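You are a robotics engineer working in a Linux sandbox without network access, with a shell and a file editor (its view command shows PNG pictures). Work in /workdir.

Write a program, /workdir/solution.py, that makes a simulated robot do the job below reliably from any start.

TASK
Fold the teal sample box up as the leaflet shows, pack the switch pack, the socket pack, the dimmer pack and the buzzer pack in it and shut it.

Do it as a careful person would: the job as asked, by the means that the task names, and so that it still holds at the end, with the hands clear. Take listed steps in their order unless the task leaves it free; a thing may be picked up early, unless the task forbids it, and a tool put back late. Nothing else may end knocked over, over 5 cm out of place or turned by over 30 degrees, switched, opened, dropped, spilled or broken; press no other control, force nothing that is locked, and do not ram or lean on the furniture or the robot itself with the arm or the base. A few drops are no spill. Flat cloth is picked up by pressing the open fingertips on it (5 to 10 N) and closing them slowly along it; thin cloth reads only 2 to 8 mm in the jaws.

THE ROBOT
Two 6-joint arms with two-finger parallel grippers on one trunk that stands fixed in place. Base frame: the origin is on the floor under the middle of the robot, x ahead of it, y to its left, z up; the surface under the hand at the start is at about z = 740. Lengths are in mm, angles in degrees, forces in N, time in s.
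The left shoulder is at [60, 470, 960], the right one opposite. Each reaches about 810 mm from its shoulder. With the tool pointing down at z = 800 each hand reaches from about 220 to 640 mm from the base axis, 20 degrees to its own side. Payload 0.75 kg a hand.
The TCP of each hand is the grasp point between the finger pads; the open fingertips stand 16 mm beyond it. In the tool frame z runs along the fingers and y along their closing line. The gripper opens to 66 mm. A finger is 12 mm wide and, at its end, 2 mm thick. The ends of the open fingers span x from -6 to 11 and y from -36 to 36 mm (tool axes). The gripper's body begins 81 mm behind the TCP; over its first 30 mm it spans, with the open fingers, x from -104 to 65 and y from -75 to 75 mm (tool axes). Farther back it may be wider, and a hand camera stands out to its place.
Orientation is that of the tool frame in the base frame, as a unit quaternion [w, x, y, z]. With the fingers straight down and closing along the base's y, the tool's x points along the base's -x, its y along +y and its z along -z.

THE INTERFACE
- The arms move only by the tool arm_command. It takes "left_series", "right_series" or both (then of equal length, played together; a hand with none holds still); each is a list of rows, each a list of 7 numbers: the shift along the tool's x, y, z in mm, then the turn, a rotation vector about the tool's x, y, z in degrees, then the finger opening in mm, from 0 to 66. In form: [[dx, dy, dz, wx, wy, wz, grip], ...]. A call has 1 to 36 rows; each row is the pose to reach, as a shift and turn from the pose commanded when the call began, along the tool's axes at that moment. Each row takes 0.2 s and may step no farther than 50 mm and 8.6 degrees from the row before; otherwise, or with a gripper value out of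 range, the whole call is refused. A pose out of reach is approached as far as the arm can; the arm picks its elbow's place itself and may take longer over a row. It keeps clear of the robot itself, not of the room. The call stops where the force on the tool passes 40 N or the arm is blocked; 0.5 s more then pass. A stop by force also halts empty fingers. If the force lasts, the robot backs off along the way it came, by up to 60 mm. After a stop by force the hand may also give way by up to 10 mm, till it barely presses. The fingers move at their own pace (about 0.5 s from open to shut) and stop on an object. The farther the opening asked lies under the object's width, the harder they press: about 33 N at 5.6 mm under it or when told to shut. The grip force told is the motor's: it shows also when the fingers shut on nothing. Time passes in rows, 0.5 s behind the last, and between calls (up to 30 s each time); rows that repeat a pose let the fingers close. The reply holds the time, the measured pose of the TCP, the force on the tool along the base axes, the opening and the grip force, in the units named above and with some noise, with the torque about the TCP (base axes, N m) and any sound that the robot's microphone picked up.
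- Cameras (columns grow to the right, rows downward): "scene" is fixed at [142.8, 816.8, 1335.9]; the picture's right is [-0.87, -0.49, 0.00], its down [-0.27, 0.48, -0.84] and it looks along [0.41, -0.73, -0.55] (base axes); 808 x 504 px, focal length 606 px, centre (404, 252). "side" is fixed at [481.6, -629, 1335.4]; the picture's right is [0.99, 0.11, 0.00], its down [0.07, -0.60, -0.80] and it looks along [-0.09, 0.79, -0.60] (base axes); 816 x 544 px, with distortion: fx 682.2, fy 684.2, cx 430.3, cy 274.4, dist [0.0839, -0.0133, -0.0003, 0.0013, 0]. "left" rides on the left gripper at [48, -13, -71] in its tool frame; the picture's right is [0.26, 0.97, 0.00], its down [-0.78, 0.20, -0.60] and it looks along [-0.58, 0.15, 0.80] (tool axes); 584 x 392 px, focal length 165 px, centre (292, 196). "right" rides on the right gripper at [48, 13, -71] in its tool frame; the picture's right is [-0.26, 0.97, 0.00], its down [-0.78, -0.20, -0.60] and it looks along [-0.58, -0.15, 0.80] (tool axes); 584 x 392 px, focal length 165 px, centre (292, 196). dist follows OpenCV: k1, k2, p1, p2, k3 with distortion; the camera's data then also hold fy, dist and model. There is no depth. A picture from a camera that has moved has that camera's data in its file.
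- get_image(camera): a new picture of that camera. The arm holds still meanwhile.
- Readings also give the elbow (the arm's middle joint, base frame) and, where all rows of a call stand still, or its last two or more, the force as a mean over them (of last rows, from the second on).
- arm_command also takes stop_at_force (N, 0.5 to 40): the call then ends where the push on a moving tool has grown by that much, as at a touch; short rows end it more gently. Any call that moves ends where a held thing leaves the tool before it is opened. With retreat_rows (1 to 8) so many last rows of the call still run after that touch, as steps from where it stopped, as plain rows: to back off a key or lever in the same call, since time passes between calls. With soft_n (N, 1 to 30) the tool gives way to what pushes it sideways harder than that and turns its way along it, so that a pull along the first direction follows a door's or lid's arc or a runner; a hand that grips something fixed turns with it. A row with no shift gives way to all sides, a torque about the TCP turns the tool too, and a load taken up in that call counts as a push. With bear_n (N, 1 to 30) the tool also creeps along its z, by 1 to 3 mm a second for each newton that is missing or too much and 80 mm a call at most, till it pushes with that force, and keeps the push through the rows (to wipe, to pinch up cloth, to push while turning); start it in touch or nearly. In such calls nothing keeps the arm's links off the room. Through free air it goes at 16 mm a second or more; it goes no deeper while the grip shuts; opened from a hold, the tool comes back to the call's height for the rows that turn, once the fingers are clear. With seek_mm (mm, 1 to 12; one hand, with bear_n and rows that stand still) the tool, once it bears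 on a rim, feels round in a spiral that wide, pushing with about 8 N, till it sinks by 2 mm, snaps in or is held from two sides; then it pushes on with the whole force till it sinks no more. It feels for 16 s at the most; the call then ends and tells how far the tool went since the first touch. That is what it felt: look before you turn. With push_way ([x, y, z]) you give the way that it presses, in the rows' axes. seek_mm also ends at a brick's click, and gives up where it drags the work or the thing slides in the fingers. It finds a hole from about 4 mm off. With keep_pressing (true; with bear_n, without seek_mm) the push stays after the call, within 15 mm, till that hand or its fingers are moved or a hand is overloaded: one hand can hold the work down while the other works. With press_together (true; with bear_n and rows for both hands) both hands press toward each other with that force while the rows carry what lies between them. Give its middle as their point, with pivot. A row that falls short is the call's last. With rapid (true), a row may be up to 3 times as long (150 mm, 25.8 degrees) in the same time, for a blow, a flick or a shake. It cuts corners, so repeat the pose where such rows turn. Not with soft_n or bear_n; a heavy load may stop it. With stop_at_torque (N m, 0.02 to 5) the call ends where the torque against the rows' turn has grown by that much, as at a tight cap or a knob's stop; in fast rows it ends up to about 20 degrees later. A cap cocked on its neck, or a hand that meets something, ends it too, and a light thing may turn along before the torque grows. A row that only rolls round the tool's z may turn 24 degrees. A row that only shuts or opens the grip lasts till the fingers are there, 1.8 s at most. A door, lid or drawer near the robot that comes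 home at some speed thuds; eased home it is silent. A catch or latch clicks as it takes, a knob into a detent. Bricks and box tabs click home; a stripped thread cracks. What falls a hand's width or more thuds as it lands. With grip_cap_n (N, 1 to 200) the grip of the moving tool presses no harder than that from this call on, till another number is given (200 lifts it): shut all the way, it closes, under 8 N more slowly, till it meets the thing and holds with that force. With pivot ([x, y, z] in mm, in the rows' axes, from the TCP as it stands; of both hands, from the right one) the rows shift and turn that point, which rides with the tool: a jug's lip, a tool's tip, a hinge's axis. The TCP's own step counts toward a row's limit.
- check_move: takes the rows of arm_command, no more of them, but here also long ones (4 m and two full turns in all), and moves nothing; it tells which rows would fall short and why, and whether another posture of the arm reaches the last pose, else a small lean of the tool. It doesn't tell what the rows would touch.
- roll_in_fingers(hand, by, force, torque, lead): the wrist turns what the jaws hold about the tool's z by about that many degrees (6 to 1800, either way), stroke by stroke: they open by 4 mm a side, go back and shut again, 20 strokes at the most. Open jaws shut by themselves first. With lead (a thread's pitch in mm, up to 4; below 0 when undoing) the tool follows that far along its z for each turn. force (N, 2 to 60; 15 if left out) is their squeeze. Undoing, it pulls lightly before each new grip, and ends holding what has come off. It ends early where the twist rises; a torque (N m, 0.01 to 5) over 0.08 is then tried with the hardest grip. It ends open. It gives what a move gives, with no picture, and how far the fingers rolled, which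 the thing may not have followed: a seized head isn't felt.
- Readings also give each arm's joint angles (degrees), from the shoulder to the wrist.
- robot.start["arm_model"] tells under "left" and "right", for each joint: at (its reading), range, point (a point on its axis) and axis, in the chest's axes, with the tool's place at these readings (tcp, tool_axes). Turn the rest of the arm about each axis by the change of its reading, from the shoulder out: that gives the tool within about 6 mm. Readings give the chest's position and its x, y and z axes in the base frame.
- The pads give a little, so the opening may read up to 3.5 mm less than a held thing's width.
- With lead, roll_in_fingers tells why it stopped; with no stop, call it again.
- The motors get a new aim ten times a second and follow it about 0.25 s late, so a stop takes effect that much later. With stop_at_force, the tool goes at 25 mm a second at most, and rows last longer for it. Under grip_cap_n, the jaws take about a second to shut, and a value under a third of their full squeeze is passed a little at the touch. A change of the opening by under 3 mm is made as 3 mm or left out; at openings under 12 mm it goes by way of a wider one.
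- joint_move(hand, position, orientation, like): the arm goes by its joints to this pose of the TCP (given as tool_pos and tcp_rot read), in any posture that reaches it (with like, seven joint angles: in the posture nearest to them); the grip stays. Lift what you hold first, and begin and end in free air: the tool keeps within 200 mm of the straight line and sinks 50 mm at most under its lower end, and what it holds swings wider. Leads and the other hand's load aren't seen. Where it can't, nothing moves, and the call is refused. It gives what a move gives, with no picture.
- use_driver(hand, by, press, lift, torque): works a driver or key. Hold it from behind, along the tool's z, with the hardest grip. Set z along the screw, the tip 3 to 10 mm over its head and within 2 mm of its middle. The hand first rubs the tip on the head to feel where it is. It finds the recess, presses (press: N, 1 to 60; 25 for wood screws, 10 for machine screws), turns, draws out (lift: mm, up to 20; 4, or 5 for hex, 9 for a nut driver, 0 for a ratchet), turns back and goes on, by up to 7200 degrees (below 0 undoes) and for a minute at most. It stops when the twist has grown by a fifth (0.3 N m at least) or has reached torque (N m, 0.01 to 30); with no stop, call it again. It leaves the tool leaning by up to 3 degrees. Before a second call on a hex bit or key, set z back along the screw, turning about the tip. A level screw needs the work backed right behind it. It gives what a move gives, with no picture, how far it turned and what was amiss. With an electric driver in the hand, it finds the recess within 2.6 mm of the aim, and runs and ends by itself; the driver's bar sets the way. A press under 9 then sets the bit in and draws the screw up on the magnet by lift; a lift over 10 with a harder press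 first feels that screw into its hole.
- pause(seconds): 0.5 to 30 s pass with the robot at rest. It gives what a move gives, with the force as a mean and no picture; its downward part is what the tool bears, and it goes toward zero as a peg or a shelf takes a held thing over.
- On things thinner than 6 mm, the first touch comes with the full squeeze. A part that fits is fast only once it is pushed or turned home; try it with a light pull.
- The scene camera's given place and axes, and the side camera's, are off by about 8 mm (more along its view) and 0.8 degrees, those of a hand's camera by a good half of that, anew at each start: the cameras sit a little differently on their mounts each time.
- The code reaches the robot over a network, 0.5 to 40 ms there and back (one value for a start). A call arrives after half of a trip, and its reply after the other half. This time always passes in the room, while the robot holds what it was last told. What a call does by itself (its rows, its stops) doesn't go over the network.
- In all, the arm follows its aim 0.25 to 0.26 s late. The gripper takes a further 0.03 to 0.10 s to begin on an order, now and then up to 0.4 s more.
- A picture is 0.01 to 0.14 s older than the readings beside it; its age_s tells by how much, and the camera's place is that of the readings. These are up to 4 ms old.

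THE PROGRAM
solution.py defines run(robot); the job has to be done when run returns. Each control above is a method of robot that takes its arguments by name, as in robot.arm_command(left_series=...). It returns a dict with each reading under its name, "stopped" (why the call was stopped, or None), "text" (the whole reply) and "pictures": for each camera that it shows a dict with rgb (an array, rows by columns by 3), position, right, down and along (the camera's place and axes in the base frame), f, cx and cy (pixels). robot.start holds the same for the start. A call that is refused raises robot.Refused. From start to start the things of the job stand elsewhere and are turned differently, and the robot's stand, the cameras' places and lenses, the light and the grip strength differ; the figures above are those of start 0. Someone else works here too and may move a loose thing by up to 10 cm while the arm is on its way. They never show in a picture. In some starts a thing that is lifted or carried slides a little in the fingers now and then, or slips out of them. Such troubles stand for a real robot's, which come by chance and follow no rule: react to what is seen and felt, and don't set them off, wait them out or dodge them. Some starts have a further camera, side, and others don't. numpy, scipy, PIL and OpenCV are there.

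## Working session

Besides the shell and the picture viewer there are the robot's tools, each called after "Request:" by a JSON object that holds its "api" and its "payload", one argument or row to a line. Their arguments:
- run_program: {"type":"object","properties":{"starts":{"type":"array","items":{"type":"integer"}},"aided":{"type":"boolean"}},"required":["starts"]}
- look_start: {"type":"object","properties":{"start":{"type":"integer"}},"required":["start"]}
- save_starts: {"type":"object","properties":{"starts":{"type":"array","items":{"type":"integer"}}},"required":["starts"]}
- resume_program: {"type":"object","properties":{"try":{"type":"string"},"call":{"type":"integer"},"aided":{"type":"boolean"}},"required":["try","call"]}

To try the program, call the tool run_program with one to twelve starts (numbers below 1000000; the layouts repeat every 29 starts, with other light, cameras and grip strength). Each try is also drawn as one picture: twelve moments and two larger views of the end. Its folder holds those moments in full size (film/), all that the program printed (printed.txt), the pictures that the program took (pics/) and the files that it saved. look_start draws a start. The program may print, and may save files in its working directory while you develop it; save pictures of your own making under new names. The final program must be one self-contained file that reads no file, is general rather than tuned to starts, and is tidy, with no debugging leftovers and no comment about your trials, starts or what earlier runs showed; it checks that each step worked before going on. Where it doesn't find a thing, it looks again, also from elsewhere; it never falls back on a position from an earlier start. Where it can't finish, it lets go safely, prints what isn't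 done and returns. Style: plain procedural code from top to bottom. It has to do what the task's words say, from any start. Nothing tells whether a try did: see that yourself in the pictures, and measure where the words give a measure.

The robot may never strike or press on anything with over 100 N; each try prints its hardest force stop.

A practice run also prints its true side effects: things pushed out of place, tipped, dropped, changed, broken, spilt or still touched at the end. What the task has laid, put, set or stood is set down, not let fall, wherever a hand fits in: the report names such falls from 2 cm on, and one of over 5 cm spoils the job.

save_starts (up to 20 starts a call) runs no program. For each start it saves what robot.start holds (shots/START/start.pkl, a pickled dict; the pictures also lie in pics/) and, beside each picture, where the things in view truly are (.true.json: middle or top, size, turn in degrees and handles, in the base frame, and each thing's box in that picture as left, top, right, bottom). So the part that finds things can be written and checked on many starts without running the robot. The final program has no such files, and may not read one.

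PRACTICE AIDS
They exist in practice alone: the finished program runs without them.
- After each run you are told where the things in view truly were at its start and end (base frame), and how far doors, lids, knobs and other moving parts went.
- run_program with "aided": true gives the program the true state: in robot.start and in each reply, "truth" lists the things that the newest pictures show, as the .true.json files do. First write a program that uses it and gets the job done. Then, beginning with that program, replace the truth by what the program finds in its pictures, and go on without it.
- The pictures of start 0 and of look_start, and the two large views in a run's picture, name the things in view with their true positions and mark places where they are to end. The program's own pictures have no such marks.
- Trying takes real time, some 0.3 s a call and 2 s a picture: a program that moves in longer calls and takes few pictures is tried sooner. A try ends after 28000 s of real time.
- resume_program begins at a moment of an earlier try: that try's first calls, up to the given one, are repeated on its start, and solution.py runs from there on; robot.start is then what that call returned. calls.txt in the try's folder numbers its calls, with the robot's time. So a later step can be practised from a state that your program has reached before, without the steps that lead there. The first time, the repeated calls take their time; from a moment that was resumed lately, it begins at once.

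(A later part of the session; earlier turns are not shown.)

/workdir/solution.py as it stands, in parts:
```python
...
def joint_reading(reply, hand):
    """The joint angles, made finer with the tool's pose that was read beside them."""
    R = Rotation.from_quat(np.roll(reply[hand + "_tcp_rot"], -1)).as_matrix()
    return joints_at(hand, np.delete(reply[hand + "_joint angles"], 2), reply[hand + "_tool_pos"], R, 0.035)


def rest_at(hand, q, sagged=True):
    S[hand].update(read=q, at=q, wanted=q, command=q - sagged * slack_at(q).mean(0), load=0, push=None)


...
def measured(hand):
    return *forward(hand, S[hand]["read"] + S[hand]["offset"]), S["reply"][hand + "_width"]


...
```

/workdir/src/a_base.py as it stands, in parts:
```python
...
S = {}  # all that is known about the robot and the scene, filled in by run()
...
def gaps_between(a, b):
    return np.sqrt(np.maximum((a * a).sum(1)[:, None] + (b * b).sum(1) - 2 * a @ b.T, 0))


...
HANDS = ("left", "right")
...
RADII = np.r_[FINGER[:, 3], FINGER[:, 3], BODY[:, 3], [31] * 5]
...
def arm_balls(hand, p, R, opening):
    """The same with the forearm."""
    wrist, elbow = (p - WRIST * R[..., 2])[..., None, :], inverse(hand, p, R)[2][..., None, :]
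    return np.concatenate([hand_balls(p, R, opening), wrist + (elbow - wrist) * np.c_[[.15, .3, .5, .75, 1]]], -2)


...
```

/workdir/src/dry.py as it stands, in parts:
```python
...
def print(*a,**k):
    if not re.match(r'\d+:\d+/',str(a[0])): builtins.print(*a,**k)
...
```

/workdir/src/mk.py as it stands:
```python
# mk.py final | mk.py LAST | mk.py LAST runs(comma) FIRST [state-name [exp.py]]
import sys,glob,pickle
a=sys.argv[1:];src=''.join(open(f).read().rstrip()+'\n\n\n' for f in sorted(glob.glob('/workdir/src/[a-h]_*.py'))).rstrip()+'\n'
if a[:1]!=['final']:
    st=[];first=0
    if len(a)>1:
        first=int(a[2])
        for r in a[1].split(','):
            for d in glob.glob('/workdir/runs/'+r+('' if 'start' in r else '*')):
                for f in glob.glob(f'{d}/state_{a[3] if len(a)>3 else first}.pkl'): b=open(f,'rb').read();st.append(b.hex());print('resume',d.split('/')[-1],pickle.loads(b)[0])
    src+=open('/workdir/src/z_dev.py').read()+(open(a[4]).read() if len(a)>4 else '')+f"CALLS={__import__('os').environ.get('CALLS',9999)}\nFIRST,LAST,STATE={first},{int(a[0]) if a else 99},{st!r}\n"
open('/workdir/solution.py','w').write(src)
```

View /workdir/tmp/a.png

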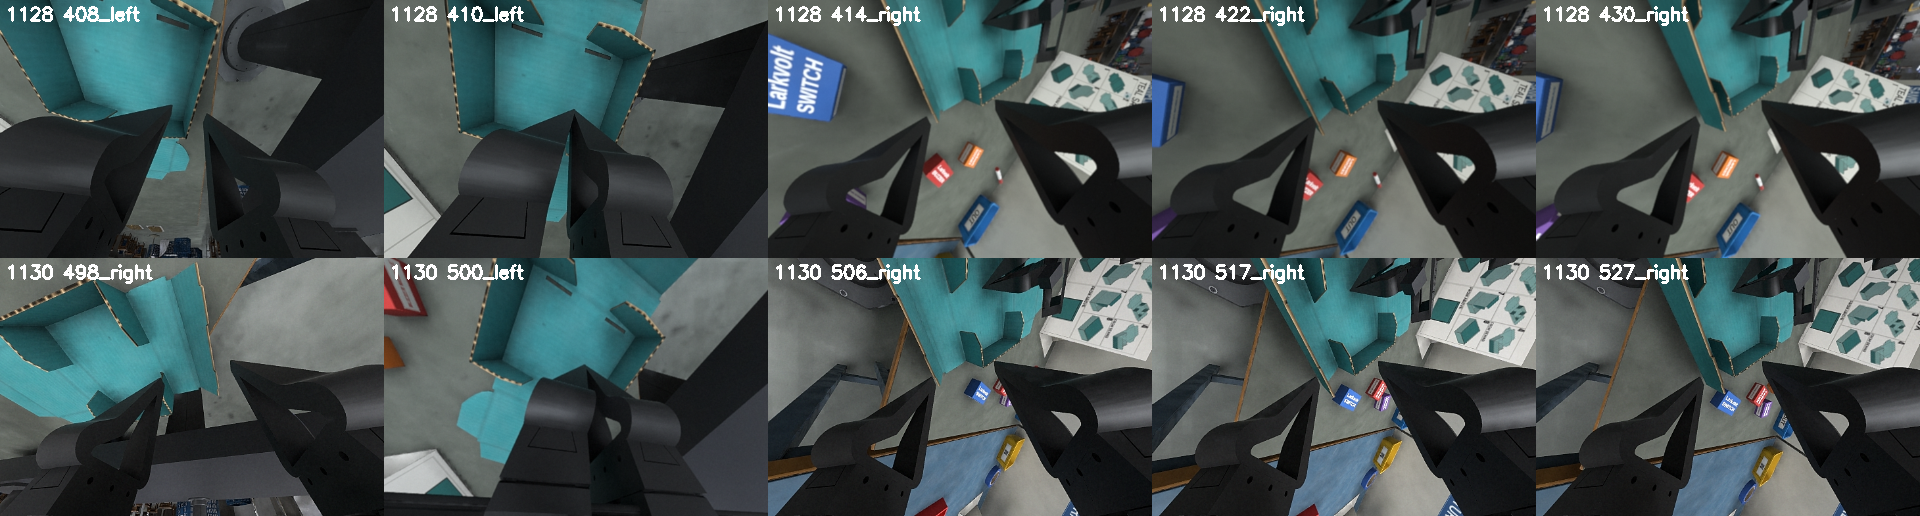

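```bash
cd /workdir/src; sed -n 121,218p a_base.py; sed -n 86,186p e_plan.py; grep -n "def seat_pose" -A12 c_model.py
cat > /workdir/src/exp_diag.py <<'E'

def run(robot):
    np.set_printoptions(precision=1,suppress=True,linewidth=200)
    st=robot.start;S.update(robot=robot,reply=st)
    print(st['text'][:900]);print('STOPPED',st['stopped'])
    for h in HANDS:
        S[h]=dict(offset=np.zeros(6),opening=st[h+'_width'],cargo=np.zeros((0,3)));rest_at(h,joint_reading(st,h))
    a,b=(arm_balls(h,*measured(h)) for h in HANDS)
    g=gaps_between(a,b)-RADII[:,None]-RADII
    for k in np.argsort(g.ravel())[:4]:
        i,j=np.unravel_index(k,g.shape);print(i,j,round(g[i,j],1),a[i],b[j])
    for h in HANDS:
        R=measured(h)[1]
        for d in ([0,0,30],[0,30,0],[0,-30,0],[30,0,0],[-30,0,0],[0,0,-8]):
            r=robot.check_move(**{h+'_series':[[*(np.array(d)@R),0,0,0,float(S[h]['opening'])]]})
            print(h,d,r['text'][:160].replace('\n',' '))
E
python3 mk.py final; cat exp_diag.py >> ../solution.py
```

```text
# ---------------------------------------------------------------- the arms

HANDS = ("left", "right")
OTHER = {"left": "right", "right": "left"}
SIDE = {"left": 1, "right": -1}
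SHOULDER = {hand: np.array([60.0, 470 * SIDE[hand], 960]) for hand in HANDS}
UPPER, CRANK, FORE, WRIST = 300.0, 59.55, 300.0, 199.7
JOINT_LOW = np.array([-175, -104, 2, -175, -105, -175.0])
JOINT_HIGH = np.array([175, 70, 178, 175, 126, 175.0])
TIP = np.array([3.8, 0, 16])  # the middle of the fingertips' edge in the tool frame
DOWN = np.diag([-1.0, 1, -1])
# Balls (x, y, z, radius) that cover one finger and the gripper's body with its cameras, in the tool frame.
FINGER = np.array([[3, 2, 8, 7], [1, 7, -12, 13], [0, 13, -34, 20], [0, 17, -58, 26]], float)
BODY = np.array([[0, y, -90, 23] for y in (-60, -30, 0, 30, 60)] + [
    [50, 0, -84, 24], [-90, 0, -120, 34], [-55, 0, -125, 27], [-10, 0, -120, 33], [0, 0, -160, 37], [0, 0, -200, 35]])
RADII = np.r_[FINGER[:, 3], FINGER[:, 3], BODY[:, 3], [31] * 5]
CHEST = (200, 835)  # front and top of the trunk's plate


def forward(hand, q):
    """The tool's position and rotation for any array of joint angles."""
    s, q = SIDE[hand], np.moveaxis(q, -1, 0)
    R = rot(2, -s * q[0]) @ rot(1, q[1])
    p = SHOULDER[hand] + R @ [CRANK, 0, UPPER]
    R = R @ rot(1, q[2] - 90)
    p = p + FORE * R[..., 0]
    R = R @ rot(0, -s * q[3]) @ rot(1, q[4]) @ rot(0, -s * q[5])
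    return p + WRIST * R[..., 0], R @ rot(1, 90)


def inverse(hand, p, R):
    """Joint angles for any array of tool poses, the wrist's distance from the shoulder, and the elbow's place."""
    s = SIDE[hand]
    d = p - WRIST * R[..., 2] - SHOULDER[hand]
    azimuth, out, stretch = atan(d[..., 1], d[..., 0]), norm(d[..., :2]), norm(d)
    upper = np.hypot(UPPER, CRANK)
    spread = np.arccos(np.clip((upper ** 2 + stretch ** 2 - FORE ** 2) / (2 * upper * stretch), -1, 1))
    rise = atan(d[..., 2], out) + np.degrees(spread)
    lift = 90 - rise - atan(CRANK, UPPER)
    dip = -atan(d[..., 2] - upper * sin(rise), out - upper * cos(rise))
    M = np.swapaxes(rot(2, azimuth) @ rot(1, dip), -1, -2) @ R @ rot(1, -90)
    q = np.stack([-s * azimuth, lift, dip - lift + 90, -s * atan(M[..., 1, 0], -M[..., 2, 0]),
                  np.degrees(np.arccos(np.clip(M[..., 0, 0], -1, 1))), -s * atan(M[..., 0, 1], M[..., 0, 2])], -1)
    elbow = SHOULDER[hand] + upper * np.stack([cos(rise) * cos(azimuth), cos(rise) * sin(azimuth), sin(rise)], -1)
    return q, stretch, elbow


def least_bend(q):
    """The least bend of the wrist on the way through these postures: an arm cannot pass where it is straight."""
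    bend = q[..., 4] * np.exp(1j * np.radians(q[..., 3]))
    return np.abs(np.linspace(bend, np.concatenate([bend[..., 1:], bend[..., -1:]], -1), 17)).min((0, -1))


def jacobian(hand, q, at=np.zeros(3)):
    p, R = forward(hand, q)
    p1, R1 = forward(hand, q + 0.01 * np.eye(6))
    return np.c_[p1 + R1 @ at - p - R @ at, log_rot(R1 @ R.T)].T / 0.01


def hand_balls(p, R, opening):
    """The middles of the balls that cover a hand, for any array of poses."""
    finger = FINGER[:, :3] + np.asarray(opening)[..., None, None] / 2 * EY
    body = np.broadcast_to(BODY[:, :3], finger.shape[:-2] + (len(BODY), 3))
    return p[..., None, :] + np.concatenate([finger, finger * [1, -1, 1], body], -2) @ np.swapaxes(R, -1, -2)


def arm_balls(hand, p, R, opening):
    """The same with the forearm."""
    wrist, elbow = (p - WRIST * R[..., 2])[..., None, :], inverse(hand, p, R)[2][..., None, :]
    return np.concatenate([hand_balls(p, R, opening), wrist + (elbow - wrist) * np.c_[[.15, .3, .5, .75, 1]]], -2)


def ball_gap(a, b):
    """The least gap between two hands, each given as balls at one or more poses."""
    ra, rb = (np.resize(RADII[:x.shape[-2]], x.size // 3) for x in (a, b))
    return (gaps_between(a.reshape(-1, 3), b.reshape(-1, 3)) - ra[:, None] - rb).min()


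def stacked(poses):
    return tuple(np.array(x, float) for x in zip(*poses))


def aim(point, z, y, opening, finger=0, squeeze=0):
    """The pose with tool axes z and y that has the middle between the fingertips, or finger +1 or -1, at point."""
    R = frame(z, np.asarray(y, float))
    return point - R @ (TIP + finger * opening / 2 * EY), R, max(opening - squeeze, 0)


def on_corner(pose):
    """The same with the lower corner of the fingertips at that point."""
    across = pose[1][:, 0]
    return shifted(pose, across * np.clip(across[2] * 30, -5, 5))


def shifted(pose, by, opening=None):
    return pose[0] + by, pose[1], pose[2] if opening is None else opening


def choices(step):
    """For a step: the working hand's strokes, the helping hand's, and the gaps between the two hands."""
    rolls, helping, together = (1, -1), None, slice(None)
    if step in LENGTH:
        first, deep = 63 - LENGTH[step], LENGTH[step] + 4 if step != "inner wall" else 30
        along = (0, 25, -25, 45, -45) if step in SIDES else (0, 30, -30) if step == "flap" else (0,)
        working = strokes(itertools.product(rolls, along), lambda way: [
            lever_pose(step, way, inset, height, tilt, opening) for inset, height, tilt, opening in (
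                (first, 75, 0, 66), (first, 4, -2, 66), (first, 4, 20, 62), (first, 4, 41, 56),
                (deep, 4, 30, 35))], lambda way: abs(way[1]) / 10)
    elif step in EARS:
        working = strokes(itertools.product(rolls, (0, 12, 22)), lambda way: [ear_pose(step, way, 0, 36, 60)] + [
            ear_pose(step, way, angle) for angle in range(0, 171, 34)], lambda way: way[1] / 3)
        helping = presses([(x, y, CARD) for x in (-55, 0, 55) for y in (-158, 0, 160)], range(0, 360, 30), (20, 38))
    elif step == "roll":
        working = strokes(STRADDLES, lambda way: [lift_pose(way, *point) for point in LIFT[::4]] + [
            roll_pose(way, *row) for row in STAND_UP[1::3] + ROLL_DOWN[1::3]],
            lambda way: abs(way[2]) / 3 + abs(way[1]) / 15)
        helping = presses([(x, y, CARD) for x in (-25, 0, 25) for y in (5, 15, 28)], range(30, 151, 15), (17, 25, 33),
                          ([55, 67, 28], [31, 2, 28]), ([0, -45, 50], [82, 28, 35]))
    elif step == "seat":
        working = strokes(STRADDLES, lambda way: [front_pose(way, -65.5, height, 0, 10) for height in (28, 14)])
        helping = strokes([(roll, x * s, sway * s, lean) for roll, x, sway, lean, s in itertools.product(
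            rolls, (25, 60), (0, 14, 28, 40), (0, 12, 24), (1, -1))], lambda way: [
            seat_pose(way, 0), seat_pose(way, 40)], lambda way: abs(way[2]) / 8 + way[3] / 4)
    elif step == "press":
        working = strokes(itertools.product(rolls, (0, 45, -45), (0, 14, -14), (0, 12)), lambda way: [
            seat_pose(way, 0), seat_pose(way, 50)], lambda way: abs(way[1]) / 30 + abs(way[2]) / 8 + way[3] / 4)
    elif step in ("tip up", "tip down"):
        working = strokes(itertools.product(rolls, (0, 30, -30), (0, 15, -15)), lambda way: [
            tip_up_pose(way, 40, 34, 60), tip_up_pose(way, 0, 34, 60), tip_up_pose(way, 0, 34)] + [
            tip_up_pose(way, angle) for angle in range(0, 97 if step == "tip up" else 49, 16)],
            lambda way: abs(way[2]) / 3 + abs(way[1]) / 15)
    elif step.startswith("pack"):
        working = strokes(BOX_GRIPS, lambda way: [shifted(pack_pose(way, height), place) for place in PACK_PLACES
                                                  for height in (70, CARD)], lambda way: abs(way[1]) / 3)
    else:
        working = strokes(itertools.product(rolls, (0, 30, -30)), lambda way: [
            lid_pose(way, 22, 0, 110), lid_pose(way, 60, 0, 110), lid_pose(way, 90, 0, 110), lid_pose(way, 90, 30, 80),
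            corner_pose(way, 37), corner_pose(way, 10), lid_hand(way, -20, 53, 0, 66, -1),
            *(shifted(lid_pose(way, 22, 0, 110), [0, 40, z]) for z in (0, 95))], lambda way: abs(way[1]) / 15)
        helping = strokes(itertools.product(rolls, (-90, -105, -75, -120, -60)), lambda way: [
            guide_pose(way, *point) for point in ((-75, 35), (-110, 115), (-52, 80), (-55, 58))],
            lambda way: abs(way[1] + 90) / 6)
        together = slice(0, 5)
    if helping is None:
        return working, None, None, None
    gaps = [[ball_gap(a[together], b) for b in hand_balls(*helping[1])] for a in hand_balls(*working[1])]
    return working, helping, np.array(gaps), together


@functools.cache
def last_strokes(name):
    """For each way to lever a panel: the pose in which its last stroke ends."""
    end, goal, _ = LEVERED[name]
    inset, rows = lever_stroke(name, goal - 4, end)
    return stacked(stacked([lever_pose(name, way, inset, 4, *rows[-1][1:])]) for way in choices(name)[0][0])


def over_table(poses, spot):
    """By how much each stroke's first pose, which presses on the card, keeps the fingertips off the table's edge."""
    return unplaced(placed(poses[0][:, 0] + poses[1][:, 0] @ TIP, spot), S["edge"])[:, 0] - 12


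def best_way(step, spot, packs, least=ENOUGH, only=None):
    """(score, room, hand, its way, the other hand's way) for a step with the box at spot, or None."""
    working, helping, gaps, together = choices(step)
    found = []
    for hand in HANDS if only is None else only[:1]:
        space = stroke_room(hand, working[1], spot, packs)[:, None]
        if only:
            space = np.where([[way == only[1]] for way in working[0]], space, -99)
        if step in LEVERED:
            space = np.minimum(space, stroke_room(hand, last_strokes(step), spot, packs).clip(ENOUGH)[:, None])
        if step == "press":
            space = np.minimum(space, over_table(working[1], spot)[:, None])
        if space.max() < least or step == "pack by the " + OTHER[hand]:
            continue
        cost = working[2][:, None]
        if helping:
            space = np.minimum(np.minimum(space, gaps + 6), stroke_room(OTHER[hand], helping[1], spot, packs))
            space = np.minimum(space, over_table(helping[1], spot) + 999 * (step == "lid"))
            cost = cost + helping[2] - 0.4 * np.minimum(gaps - 25, 0) * (step in EARS) + np.array([
                50 * (way in S["shunned"]) - 5 * (S["holding"] == (OTHER[hand], way)) for way in helping[0]])
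        score = np.where(space >= least, np.minimum(space, 20) - cost, -np.inf)
        for _ in range(14):
            i, j = np.unravel_index(score.argmax(), score.shape)
            if score[i, j] == -np.inf:
                break
            arms = helping and [(h, *placed_pose([x[k] for x in poses], spot))
                                for h, poses, k in ((hand, working[1], i), (OTHER[hand], helping[1], j))]
            if helping and any(ball_gap(balls(*arms[0])[together], balls(*arms[1])) + 6 < least
                               for balls in (arm_balls, balls_as_read)):
                score[i, j] = -np.inf
            elif step == "roll" and not best_way("seat", spot, packs, least, (hand, working[0][i])):
                score[i] = -np.inf
            else:
                found.append((score[i, j], space[i, j], hand, working[0][i], helping[0][j] if helping else None))
                break
    return max(found, key=lambda f: f[0], default=None)

188:def seat_pose(way, height, aside=0):
189-    """Shut fingertips across the top of the rolled front wall."""
190-    roll, x, sway, lean = way
191-    R = rot(1, sway) @ rot(0, -lean)
192-    return aim(np.array([x, aside - 63, 55.5 + height]), -R[:, 2], roll * R[:, 0], 0)
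193-
194-
195-def tip_up_pose(way, angle, opening=0, height=0):
196-    """A pinch on the front wall while the tray is tipped up about the back wall's crease."""
197-    p, R, _ = front_pose(way, -65.5, 16 + height, 0)
198-    at, turn = PANELS["floor"][1], rot(0, -angle)
199-    return at + turn @ (p - at), turn @ R, opening
200-
```

Request:
{"api": "resume_program", "payload": {
  "try": "078_start1128",
  "call": 408
}}

```text
start 1128: the program ran to its end; ended at 734 s after 12 calls; force stops 1, the hardest at 40 N; side effects: kit front is still touched; kit inner is still touched; picture: runs/079_start1128/film.png
truly, at the start (base frame, mm): teal sample box middle [510.0, 190.0, 741.0], turned -4.0 degrees; switch pack middle [366.0, -48.0, 755.0], turned 116.0 degrees; teal sample box inside top [510.0, 191.0, 743.0], turned -4.0 degrees; socket pack middle [613.0, -98.0, 755.0], turned -72.0 degrees; dimmer pack middle [457.0, -281.0, 755.0], turned 162.0 degrees; buzzer pack middle [557.0, -176.0, 755.0], turned -8.0 degrees; teal sample box left side middle [401.0, 197.0, 741.0], turned to -0.0 degrees (shut 90.0, open 0.0); teal sample box left front ear middle [395.0, 102.0, 741.0], turned to -0.0 degrees (shut 90.0, open 0.0); teal sample box left back ear middle [407.0, 290.0, 741.0], turned to 0.0 degrees (shut 90.0, open 0.0); teal sample box inner wall middle [500.0, 39.0, 741.0], turned to -0.0 degrees (shut 90.0, open 0.0); teal sample box front wall middle [504.0, 96.0, 741.0], turned to -0.0 degrees (shut 90.0, open 0.0); teal sample box wall top middle [502.0, 67.0, 741.0], turned to -0.0 degrees (shut 90.0, open 0.0); teal sample box back wall middle [516.0, 284.0, 741.0], turned to -0.0 degrees (shut 90.0, open 0.0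); teal sample box left lid wing middle [423.0, 382.0, 741.0], turned to 0.0 degrees (shut 90.0, open 0.0); teal sample box lid middle [521.0, 373.0, 741.0], turned to -0.0 degrees (shut 90.0, open 0.0); teal sample box right side middle [619.0, 183.0, 741.0], turned to -0.0 degrees (shut 90.0, open 0.0)
truly, at the end (base frame, mm): teal sample box middle [419.0, 50.0, 742.0], turned -13.0 degrees; switch pack middle [353.0, -180.0, 755.0], turned 121.0 degrees; teal sample box inside top [419.0, 51.0, 743.0], turned -13.0 degrees; socket pack middle [613.0, -98.0, 755.0], turned -72.0 degrees; dimmer pack middle [457.0, -281.0, 755.0], turned 162.0 degrees; buzzer pack middle [557.0, -176.0, 755.0], turned -8.0 degrees; teal sample box right front ear middle [459.0, -27.0, 768.0], turned to 90.0 degrees (shut 90.0, open 0.0); teal sample box front wall middle [404.0, -17.0, 767.0], turned to 90.5 degrees (shut 90.0, open 0.0); teal sample box inner wall middle [405.0, -11.0, 770.0], turned to 119.4 degrees (shut 90.0, open 0.0); teal sample box wall top middle [405.0, -14.0, 793.0], turned to 60.1 degrees (shut 90.0, open 0.0); teal sample box right side middle [502.0, 31.0, 767.0], turned to 87.9 degrees (shut 90.0, open 0.0); teal sample box left front ear middle [350.0, -2.0, 768.0], turned to 90.0 degrees (shut 90.0, open 0.0); teal sample box left side middle [336.0, 68.0, 767.0], turned to 87.9 degrees (shut 90.0, open 0.0); teal sample box left back ear middle [378.0, 129.0, 767.0], turned to 85.5 degrees (shut 90.0, open 0.0); teal sample box right back ear middle [489.0, 102.0, 767.0], turned to 87.8 degrees (shut 90.0, open 0.0); teal sample box back wall middle [440.0, 142.0, 742.0], turned to 0.0 degrees (shut 90.0, open 0.0)
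truly, parts that move: teal sample box left side turns from 90 (shut) to 0 (open) degrees: -0 at the start, -0 to 140.4 on the way, 87.9 at the end; teal sample box left front ear turns from 90 (shut) to 0 (open) degrees: -0 at the start, -11 to 155.6 on the way, 90 at the end; teal sample box left back ear turns from 90 (shut) to 0 (open) degrees: 0 at the start, -11 to 159.1 on the way, 85.5 at the end; teal sample box inner wall turns from 90 (shut) to 0 (open) degrees: -0 at the start, -0 to 123.2 on the way, 119.4 at the end; teal sample box front wall turns from 90 (shut) to 0 (open) degrees: -0 at the start, -5.7 to 90.7 on the way, 90.5 at the end; teal sample box wall top turns from 90 (shut) to 0 (open) degrees: -0 at the start, -0.4 to 60.1 on the way, 60.1 at the end; teal sample box back wall turns from 90 (shut) to 0 (open) degrees: -0 at the start, -0.7 to 1.6 on the way, 0 at the end; teal sample box left lid wing turns from 90 (shut) to 0 (open) degrees: 0 at the start, 0 to 0.1 on the way, 0.1 at the end
0.648, 0.727, 0.136]
left_ft_force: [-7.0, 11.9, 1.0]
left_torque: [0.17, 0.19, 0.2]
left_width: 0.0
left_gripper_force: 20.4
left_joint angles: [60.9, 25.2, 0.0, 91.5, -28.0, 51.4, -7.2]
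left_elbow: [148.9, 311.1, 1205.9]
left hand out of reach, approached as far as the arm can: row 2 (row 2: the arm would meet the other arm; short by 3.0 mm and 1.0 degrees)
right_tool_pos: [432.4, -9.6, 766.2]
right_tcp_rot: [0.021, 0.081, 0.996, -0.003]
right_ft_force: [-5.5, -7.8, 10.3]
right_torque: [0.23, -0.22, -0.07]
right_width: 8.4
right_gripper_force: 16.2
right_joint angles: [51.8, 64.5, 0.0, 38.9, -2.2, 75.5, 61.5]
right_elbow: [243.2, -237.0, 1036.0]
left joints allow a turn about the tool's z of: [160.0, -180.0]
chest position: [-0.1, 0.1, 960.0]
chest axes: [[1.0, 0.0, 0.0001], [0.0, 1.0, 0.0], [-0.0001, 0.0, 1.0]]
st
STOPPED None
14 20 15.6 [ 322.5  -15.1 1007.8] [369.9 -76.7 986.6]
14 19 20.4 [ 322.5  -15.1 1007.8] [397.  -42.4 976.2]
14 18 41.1 [ 322.5  -15.1 1007.8] [424.1  -8.  966. ]
14 21 43.3 [ 322.5  -15.1 1007.8] [ 333.8 -122.6 1000.5]
left [0, 0, 30] every row is in reach
left [0, 30, 0] every row is in reach
left [0, -30, 0] left hand would fall short: row 1 (row 1: the arm would meet the other arm; short by 30.0 mm and 0.0 degrees; no clear posture reaches the last pose from here; 
left [30, 0, 0] left hand would fall short: row 1 (row 1: the arm would meet the other arm; short by 30.0 mm and 0.0 degrees; no clear posture reaches the last pose from here; 
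left [-30, 0, 0] every row is in reach
left [0, 0, -8] left hand would fall short: row 1 (row 1: the arm would meet the other arm; short by 8.0 mm and 0.0 degrees; no clear posture reaches the last pose from here; i
right [0, 0, 30] right hand would fall short: row 1 (row 1: the arm would meet the other arm; short by 31.0 mm and 0.0 degrees; no clear posture reaches the last pose from here;
right [0, 30, 0] right hand would fall short: row 1 (row 1: the arm would meet the other arm; short by 29.0 mm and 0.0 degrees; no clear posture reaches the last pose from here;
right [0, -30, 0] every row is in reach
right [30, 0, 0] right hand would fall short: row 1 (row 1: joint 2 at its end (1 is at the shoulder); short by 11.0 mm and 0.0 degrees; no clear posture reaches the last pose f
right [-30, 0, 0] right hand would fall short: row 1 (row 1: the arm would meet the other arm; short by 30.0 mm and 0.0 degrees; no clear posture reaches the last pose from here;
right [0, 0, -8] every row is in reach
```

```bash
cd /workdir; cd src; sed -n 26,160p g_skill.py; sed -n 370,462p e_plan.py
```

```text
def take(name, hand, grip):
    """Look at a pack from close by and grip it. False if it does not lie as planned or is not gripped."""
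    spot, stance, low = S["packs"][name], stance_of(name), grip_height(name)
    spare = 9 if is_inside(spot) else 12
    rest(OTHER[hand])
    travel(hand, placed_pose(pack_pose(grip, low + 62), spot))
    direct = look_for_pack(name, hand)
    seen = S["packs"][name] = np.r_[S["packs"][name][:2], spot[2] + wrap(2 * (S["packs"][name][2] - spot[2])) / 2]
    if norm((seen - spot)[:2]) > (20 if direct else 8) or abs(seen[2] - spot[2]) > 20 or (
            stance_of(name)[0] is not stance[0] or stance_of(name)[1] != stance[1]):
        return False
    if not direct:
        travel(hand, placed_pose(pack_pose(grip, low + 62), seen))
    go(hand, [placed_pose(pack_pose(grip, low + height, spare), seen) for height in (40, 26)], grip_cap_n=12)
    settle(hand)
    go(hand, [placed_pose(pack_pose(grip, low, spare), seen)])
    reached = norm(tip_of(measured(hand)) - tip_of(wanted(hand))) < 6
    if reached:
        seen = S["packs"][name] = seen + (grip[0] - squared(grip)[0]) * EZ
        grip = squared(grip)
        go(hand, [placed_pose(pack_pose(grip, low, -15), seen)], hold=4, touching=True)
    if reached and holds_pack(hand, grip):
        return True
    go(hand, [placed_pose(pack_pose(grip, low + height, spare), seen) for height in (0, 0, 0, 62)])
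    return False


def holds_pack(hand, grip):
    return abs(width(hand) - pack_width(squared(grip))) < 5


def move_pack(hand, grip, spot, height):
    """Bring a gripped pack over a spot, through free air. False if it slips out of the fingers."""
    for _ in range(3):
        if holds_pack(hand, grip) and travel(hand, placed_pose(pack_pose(grip, height, -15), spot), carrying=True):
            return holds_pack(hand, grip)
    return False


def set_down(hand, grip, spot, height):
    """Lower a gripped pack and let it go. False, with the pack raised again, if it meets something on the way."""
    pose = placed_pose(pack_pose(grip, height, -15), spot)
    go(hand, [shifted(pose, 7 * EZ)], carrying=True, touching=True)
    if holds_pack(hand, grip) and measured(hand)[0][2] > pose[0][2] + 17:
        go(hand, [shifted(pose, 66 * EZ)], carrying=True)
        return False
    go(hand, [pose], push=-3 * EZ, step=4, carrying=True)
    if not holds_pack(hand, grip):
        return False
    go(hand, [placed_pose(pack_pose(grip, height, 8), spot)], hold=2, touching=True)
    go(hand, [placed_pose(pack_pose(grip, height + up, 8), spot) for up in (25, 68)])
    return True


def carry(name, hand, grip, goal):
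    """Take a pack to a spot on the table or in the box, and see where it is then. Whether it was set down there."""
    if not take(name, hand, grip):
        return False
    (size, floor), low, tipped, into = stance_of(name), grip_height(name), is_tipped(name), is_inside(goal)
    grip, landing, start, place = squared(grip), squared(grip, tipped), S["packs"].pop(name), on_floor(goal)
    height = (low - floor + 12) * cos(52) if landing != grip else low - floor + CARD * into
    p, R, _ = pack_pose(grip, low - floor)
    S[hand]["cargo"] = (grid((-.5, 0, .5), (-.5, 0, .5), (0, 1)) * size - p) @ R
    go(hand, [placed_pose(pack_pose(grip, low + (62 if is_inside(start) else 14), -15), start)], carrying=True)
    done = move_pack(hand, landing, goal, height + (66 if into else 14))
    spot, unseen = S["box"], done and into and not glance_at_box(hand)
    if done and into:
        goal, done = np.r_[placed(place * [1, 1, 0], S["box"])[:2], place[2] + S["box"][2]], apart(spot, S["box"]) < 25
        if done:
            go(hand, [placed_pose(pack_pose(landing, height + 54, -15), goal)], carrying=True)
            settle(hand, 1.5)
    done = done and set_down(hand, landing, goal, height)
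    returned = not done and move_pack(hand, grip, start, low + 66) and set_down(hand, grip, start, low)
    S[hand]["cargo"] = np.zeros((0, 3))
    S["packs"][name] = np.array(goal) if done else start if returned else np.r_[tip_of(measured(hand))[:2], 0]
    if not (done or returned):
        go(hand, [shifted(wanted(hand), max(TABLE + 105 - tip_of(wanted(hand))[2], 1) * EZ, 66)])
    if done and not (into or tipped or floor > CARD):
        S["stance"].pop(name, None)
    else:
        S["stance"][name] = STANCES[0]
        look_for_pack(name, hand)
    if unseen:
        see_box(hand)
    return done


def drag(name, hand, way, goal):
    """Set the shut fingertips on a pack, behind its middle, draw it toward a spot and see where it is then."""
    spot, onward = S["packs"][name], unit(goal - S["packs"][name])
    rest(OTHER[hand])
    travel(hand, shifted(placed_pose(press_pose(way, 55), spot), 0, 50))
    look_for_pack(name, hand)
    if norm((S["packs"][name] - spot)[:2]) < 20:
        start = np.r_[S["packs"][name][:2], spot[2]] - 8 * onward
        travel(hand, placed_pose(press_pose(way, 30), start))
        go(hand, [placed_pose(press_pose(way, 6), start)], hold=2)
        settle(hand, 1.5)
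        go(hand, [placed_pose(press_pose(way), start)], push=-5 * EZ)
        go(hand, [placed_pose(press_pose(way), goal)], push=4 * onward - 5 * EZ, step=10)
        go(hand, [shifted(measured(hand), height * EZ, opening) for height, opening in ((10, 0), (55, 50))])
        S["packs"][name] = goal
        look_for_pack(name, hand)


def put_aside(name, avoided):
    """Move a pack out of the way of these points. Whether that could be done."""
    for _ in range(6):
        move = aside_move(name, avoided)
        if move is None or carry(name, *move):
            return move is not None
    return False


def slide_box(struck, legs):
    """Slide the box by a wall along these legs, after clearing the packs from its way."""
    let_up()
    if not all(put_aside(name, swept_by(legs)) for name in struck):
        return
    for leg in legs:
        hand, way = wall_grip(leg, S["packs"]) or wall_grip(leg)
        mind_tabs()
        rest(OTHER[hand])
        if not come_to(hand, wall_pose(way, 36, 65)) or apart(S["box"], leg[0]) > 35:
            return
        go(hand, [on_box(shifted(wall_pose(way, 36, 50), leaning(way[0])))])
        S["pinches"] += 1
        if pinch(hand, shifted(wall_pose(way, 36), leaning(way[0])), 12, 25):
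            go(hand, [placed_pose(wall_pose(way), spot) for spot in leg[1:]], step=16, turn=4.5, touching=True)
            tip, R, _ = measured(hand)
            yaw = log_rot(R @ wall_pose(way)[1].T)[2]
            S["box"] = np.r_[(tip - rot(2, yaw) @ wall_pose(way)[0])[:2], yaw]
        go(hand, [on_box(wall_pose(way, 30, height)) for height in (0, 0, 0, 45, 75)])
        see_box(hand)

def pick_scores(hand, grips, name):
    """The same for a pack where it is; in the box, the fingers have to fit in beside it."""
    spots, height = S["packs"][name][None], grip_height(name)
    scores = grip_scores(hand, grips, spots, name, height)[0]
    if is_inside(spots[0]):
        space = room_inside(finger_points(*grip_poses(grips, spots, height, 9)))[0]
        return np.where(space > 0.3, scores + 2 * np.minimum(space, 6), -99)
    return scores


def grips_for(name):
    """The grips that may take a pack to a spot on the table; for a tipped one those that lay it down, if any fits."""
    if not is_tipped(name):
        return TABLE_GRIPS
    grips = pack_grips((0, 90, 180, 270), (1, -1, 12, -12, 25, -25), stance_of(name)[0])
    laying = [grip for grip in grips if grip[2] > PACK[2]]
    return laying if any(pick_scores(hand, laying, name).max() > 0 for hand in HANDS) else grips


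def best_carry(name, goals, grips, price=0):
    """The best (hand, grip, goal) to take a pack to one of these spots, or None."""
    found = []
    for hand in HANDS if len(goals) else ():
        here = pick_scores(hand, grips, name)
        usable = [grip for grip, score in zip(grips, here) if score > 0]
        if usable:
            landing = [squared(grip, is_tipped(name)) for grip in usable]
            there = grip_scores(hand, landing, goals, name)
            start, end = (inverse(hand, *grip_poses(ways, spots)[:2])[0][..., 5]
                          for ways, spots in ((usable, S["packs"][name][None]), (landing, goals)))
            score = here[here > 0] + there - np.abs(end - start) / 40 - np.reshape(price, (-1, 1))
            i, j = np.unravel_index(np.where(there > 0, score, -np.inf).argmax(), score.shape)
            if there[i, j] > 0:
                found.append((score[i, j], hand, usable[j], goals[i]))
    return max(found, key=lambda f: f[0])[1:] if found else None


def free_places():
    """The spots in the box, at or near the packs' places, that have room for a pack and the fingers."""
    shifts, free = grid(range(-8, 9, 2), range(-6, 11, 2), [0]), []
    for place in PACK_PLACES:
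        spots = np.c_[placed(place + shifts, S["box"])[:, :2], np.full(len(shifts), S["box"][2])]
        body = placed_at_each(grid(*[np.linspace(-.5, .5, 5)] * 2, [.7]) * PACK, spots)
        fingers = finger_points(*grip_poses(BOX_GRIPS[:1], spots, CARD, 3))[:, 0]
        gap = np.minimum(room_inside(body), 3 * room_inside(fingers))
        best = (np.minimum(gap, 7) - 0.4 * norm(shifts) - 99 * (gap < 1.5)).argmax()
        free += [spots[best] + turn * EZ for turn in (0, 180) if gap[best] >= 1.5]
    return np.array(free)


def free_spots(name, avoided=np.zeros((0, 3)), spare=16):
    """The spots on the table where a pack can be put down, with so much to spare from all things and these points."""
    middles = PACK_SPOTS[::12] * [1, 1, 0] + (TABLE + 15) * EZ
    across, along, _ = unplaced(middles, S["edge"]).T
    free = (across > 45) & (across < 380) & (along > S["table's span"][0]) & (along < S["table's span"][1])
    free &= (gaps_between(middles, np.r_[card_now(), avoided]).min(1) > 46 + spare) & (leaflet_distance(middles) > 70)
    for other, spot in S["packs"].items():
        free &= (other == name) | (norm(middles[:, :2] - spot[:2]) > 72 + spare)
    return PACK_SPOTS[np.repeat(free, 12)]


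def aside_move(name, avoided):
    """The best (hand, grip, goal) to take a pack out of the way of these points, or None."""
    for spare in (16, 0):
        spots = free_spots(name, avoided, spare)
        price = norm((spots - S["packs"][name])[:, :2]) / 40 + (260 - norm((spots - S["box"])[:, :2])).clip(0, 99) / 10
        move = best_carry(name, spots, grips_for(name), price)
        if move:
            return move
    return None


def drag_move(name):
    """The best (hand, way, goal) to drag a pack by its top to where it can be gripped, or None."""
    spot, (size, floor) = S["packs"][name], stance_of(name)
    shifts = np.array([rot(2, angle) @ EX * far for angle in range(0, 360, 30) for far in (30, 60, 90)])
    outline, gaps = grid((-.5, 0, .5), (-.5, 0, .5), [.5]) * size + floor * EZ, []
    for share in (0, 0.3, 0.6, 1):
        points = placed_at_each(outline, spot + share * shifts)
        gaps.append(np.min([cKDTree(card_now()).query(points)[0], leaflet_distance(points),
                            unplaced(points, S["edge"])[..., 0] - 10,
                            *(pack_distance(points, other) for other in S["packs"] if other != name)], 0).min(1))
    worth = np.max([grip_scores(hand, TABLE_GRIPS, spot + shifts, name).max(1) for hand in HANDS], 0)
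    worth = np.where(np.min(gaps[1:], 0) >= np.minimum(gaps[0], 10), worth, -99)
    ways = list(itertools.product([(0, 0, floor + size[2])], range(0, 360, 20), (0, 25, 45), (0, 90, 180, 270)))
    poses, found = stacked(map(press_pose, ways)), []
    for hand, i in itertools.product(HANDS, np.flatnonzero(worth > 0)):
        ends = spot - 8 * unit(shifts[i]), spot + shifts[i]
        space = np.minimum(*(room_at_pack(hand, *placed_pose(poses, end), name) for end in ends))
        if space.max() >= 0:
            score = np.where(space >= 0, np.minimum(space, 15) - np.array([way[2] for way in ways]) / 10, -99)
            found.append((score.max() + worth[i] - norm(shifts[i]) / 10, hand, ways[score.argmax()], spot + shifts[i]))
    return max(found, key=lambda f: f[0])[1:] if found else None
```

View /workdir/runs/078_start1127/film.png

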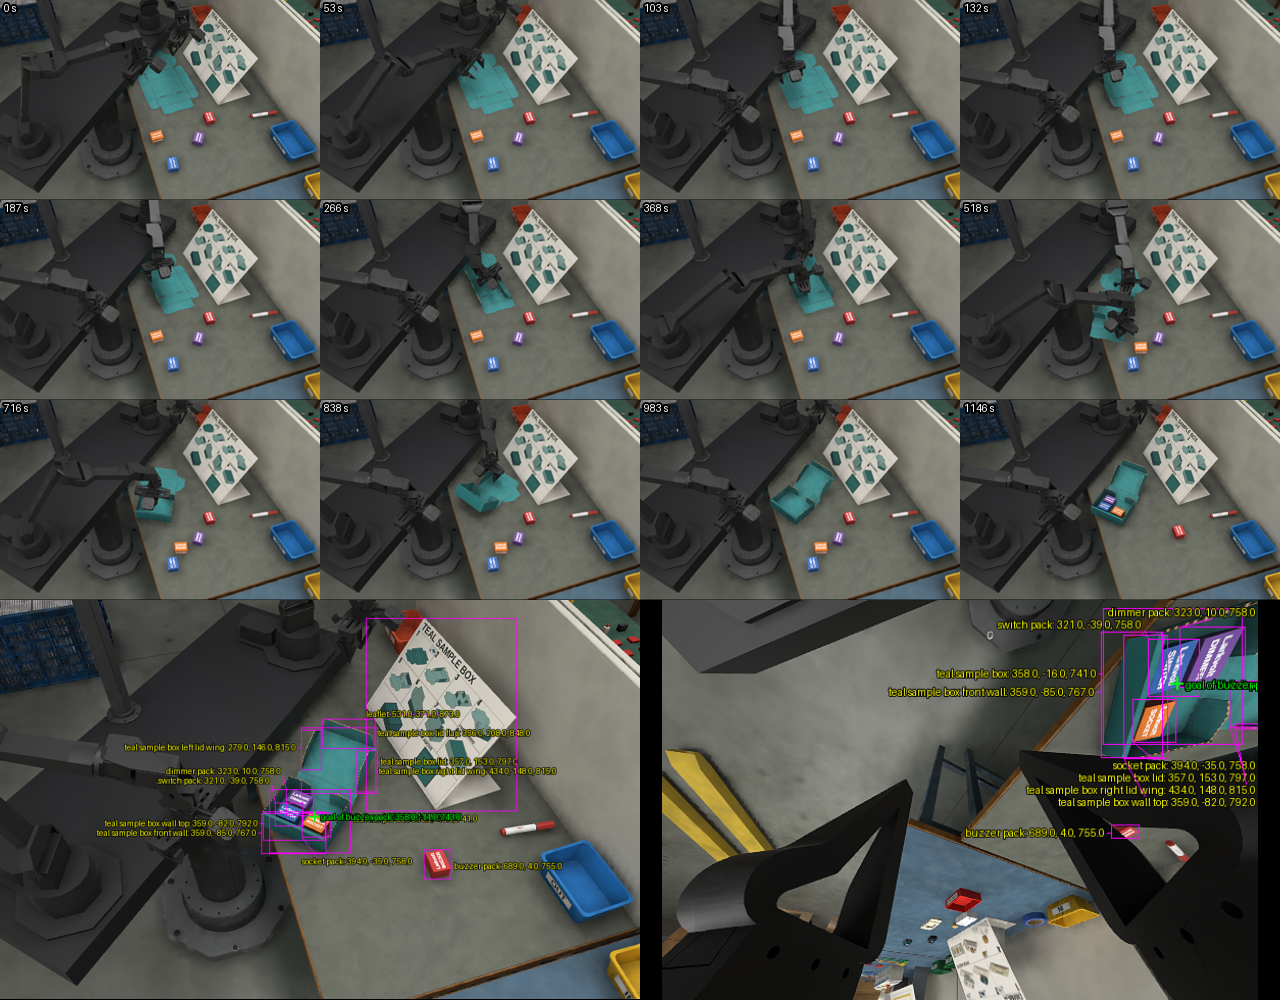

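Request:
{"api": "resume_program", "payload": {
  "try": "078_start1130",
  "call": 520
}}

```text
start 1130: the program ran to its end; ended at 842 s after 12 calls; force stops 3, the hardest at 43 N; side effects: none; picture: runs/080_start1130/film.png
truly, at the start (base frame, mm): teal sample box middle [268.0, 348.0, 741.0], turned 33.0 degrees; switch pack middle [439.0, -90.0, 755.0], turned 27.0 degrees; teal sample box inside top [267.0, 350.0, 743.0], turned 33.0 degrees; socket pack middle [281.0, 77.0, 755.0], turned 102.0 degrees; dimmer pack middle [451.0, 100.0, 755.0], turned -33.0 degrees; buzzer pack middle [533.0, 56.0, 755.0], turned -78.0 degrees; leaflet middle [454.0, 534.0, 873.0], turned -53.0 degrees; teal sample box right front ear middle [412.0, 329.0, 741.0], turned to -0.0 degrees (shut 90.0, open 0.0); teal sample box right side middle [360.0, 408.0, 741.0], turned to -0.0 degrees (shut 90.0, open 0.0); teal sample box front wall middle [320.0, 269.0, 741.0], turned to -0.0 degrees (shut 90.0, open 0.0); teal sample box right back ear middle [308.0, 486.0, 741.0], turned to 0.0 degrees (shut 90.0, open 0.0); teal sample box wall top middle [336.0, 246.0, 741.0], turned to -0.0 degrees (shut 90.0, open 0.0); teal sample box inner wall middle [351.0, 222.0, 741.0], turned to -0.0 degrees (shut 90.0, open 0.0); marker pen middle [706.0, 352.0, 749.0], turned 39.0 degrees; teal sample box back wall middle [216.0, 427.0, 741.0], turned to -0.0 degrees (shut 90.0, open 0.0); teal sample box right lid wing middle [248.0, 558.0, 741.0], turned to 0.0 degrees (shut 90.0, open 0.0)
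truly, at the end (base frame, mm): teal sample box middle [360.0, 11.0, 742.0], turned 4.0 degrees; switch pack middle [525.0, -58.0, 755.0], turned 30.0 degrees; teal sample box inside top [360.0, 13.0, 743.0], turned 4.0 degrees; socket pack middle [599.0, 145.0, 755.0], turned -151.0 degrees; dimmer pack middle [647.0, 71.0, 755.0], turned -29.0 degrees; buzzer pack middle [575.0, 47.0, 755.0], turned -60.0 degrees; teal sample box right front ear middle [420.0, -51.0, 767.0], turned to 89.6 degrees (shut 90.0, open 0.0); teal sample box wall top middle [365.0, -55.0, 792.0], turned to 85.2 degrees (shut 90.0, open 0.0); teal sample box front wall middle [365.0, -58.0, 767.0], turned to 89.4 degrees (shut 90.0, open 0.0); teal sample box inner wall middle [365.0, -51.0, 767.0], turned to 93.9 degrees (shut 90.0, open 0.0); teal sample box right side middle [445.0, 17.0, 767.0], turned to 89.1 degrees (shut 90.0, open 0.0); teal sample box left front ear middle [310.0, -58.0, 767.0], turned to 89.6 degrees (shut 90.0, open 0.0); teal sample box left side middle [276.0, 6.0, 767.0], turned to 89.1 degrees (shut 90.0, open 0.0); teal sample box right back ear middle [412.0, 81.0, 767.0], turned to 88.2 degrees (shut 90.0, open 0.0); teal sample box left back ear middle [300.0, 74.0, 767.0], turned to 88.7 degrees (shut 90.0, open 0.0); teal sample box back wall middle [354.0, 105.0, 741.0], turned to -0.0 degrees (shut 90.0, open 0.0)
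truly, parts that move: teal sample box right front ear turns from 90 (shut) to 0 (open) degrees: -0 at the start, -16 to 157 on the way, 89.6 at the end; teal sample box right side turns from 90 (shut) to 0 (open) degrees: -0 at the start, -0 to 142.3 on the way, 89.1 at the end; teal sample box front wall turns from 90 (shut) to 0 (open) degrees: -0 at the start, -8.6 to 90.7 on the way, 89.4 at the end; teal sample box right back ear turns from 90 (shut) to 0 (open) degrees: 0 at the start, -16 to 155.6 on the way, 88.2 at the end; teal sample box wall top turns from 90 (shut) to 0 (open) degrees: -0 at the start, -0.1 to 86.5 on the way, 85.2 at the end; teal sample box inner wall turns from 90 (shut) to 0 (open) degrees: -0 at the start, -0 to 127.7 on the way, 93.9 at the end; teal sample box back wall turns from 90 (shut) to 0 (open) degrees: -0 at the start, -1.4 to 2.4 on the way, -0 at the end; teal sample box right lid wing turns from 90 (shut) to 0 (open) degrees: 0 at the start, 0 to 0.1 on the way, 0.1 at the end
time_s: 842.2
left_tool_pos: [295.0, -57.5, 852.7]
left_tcp_rot: [-0.078, 0.702, -0.702, 0.092]
left_ft_force: [4.1, -13.5, -4.1]
left_torque: [0.31, 0.15, 0.05]
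left_width: 66.0
left_gripper_force: 0.1
left_joint angles: [70.3, 48.4, 0.0, 54.8, -13.3, 71.4, 164.0]
left_elbow: [148.9, 222.0, 1115.0]
left hand out of reach, approached as far as the arm can: row 1 (row 1: the arm would meet the other arm; short by 39.0 mm and 1.0 degrees)
right_tool_pos: [414.7, -49.4, 780.4]
right_tcp_rot: [0.018, -0.051, 0.998, 0.005]
right_ft_force: [1.9, 2.5, -3.9]
right_torque: [0.2, -0.17, -0.03]
right_width: 16.2
right_gripper_force: 0.0
right_joint angles: [50.2, 50.9, 0.0, 63.4, -1.2, 63.9, 44.8]
right_elbow: [233.0, -262.2, 1103.2]
left joints allow a turn about the tool's z of: [70.0, -10.0]
chest position: [-0.1, -0.0, 960.0]
chest axes: [[1.0, 0.0, 0.0], [0.0, 1.0, 0.0], [0.0, 0.0, 1.0]]
head 
STOPPED None
5 13 -3.7 [331.  -58.2 873.9] [362.1 -55.7 862.5]
6 13 1.8 [331.6 -56.7 896.6] [362.1 -55.7 862.5]
4 13 1.9 [330.9 -60.6 853.3] [362.1 -55.7 862.5]
7 13 16.8 [329.7 -56.2 920.9] [362.1 -55.7 862.5]
left [0, 0, 30] left hand would fall short: row 1 (row 1: the arm would meet the other arm; short by 32.0 mm and 0.0 degrees; no clear posture reaches the last pose from here; 
left [0, 30, 0] every row is in reach
left [0, -30, 0] left hand would fall short: row 1 (row 1: the arm would meet the other arm; short by 30.0 mm and 0.0 degrees; no clear posture reaches the last pose from here; 
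left [30, 0, 0] left hand would fall short: row 1 (row 1: the arm would meet the other arm; short by 30.0 mm and 0.0 degrees; no clear posture reaches the last pose from here; 
left [-30, 0, 0] every row is in reach
left [0, 0, -8] every row is in reach
right [0, 0, 30] every row is in reach
right [0, 30, 0] right hand would fall short: row 1 (row 1: the arm would meet the other arm; short by 29.0 mm and 0.0 degrees; no clear posture reaches the last pose from here;
right [0, -30, 0] every row is in reach
right [30, 0, 0] every row is in reach
right [-30, 0, 0] right hand would fall short: row 1 (row 1: the arm would meet the other arm; short by 30.0 mm and 0.0 degrees; no clear posture reaches the last pose from here;
right [0, 0, -8] right hand would fall short: row 1 (row 1: the arm would meet the other arm; short by 8.0 mm and 0.0 degrees; no clear posture reaches the last pose from here;
```

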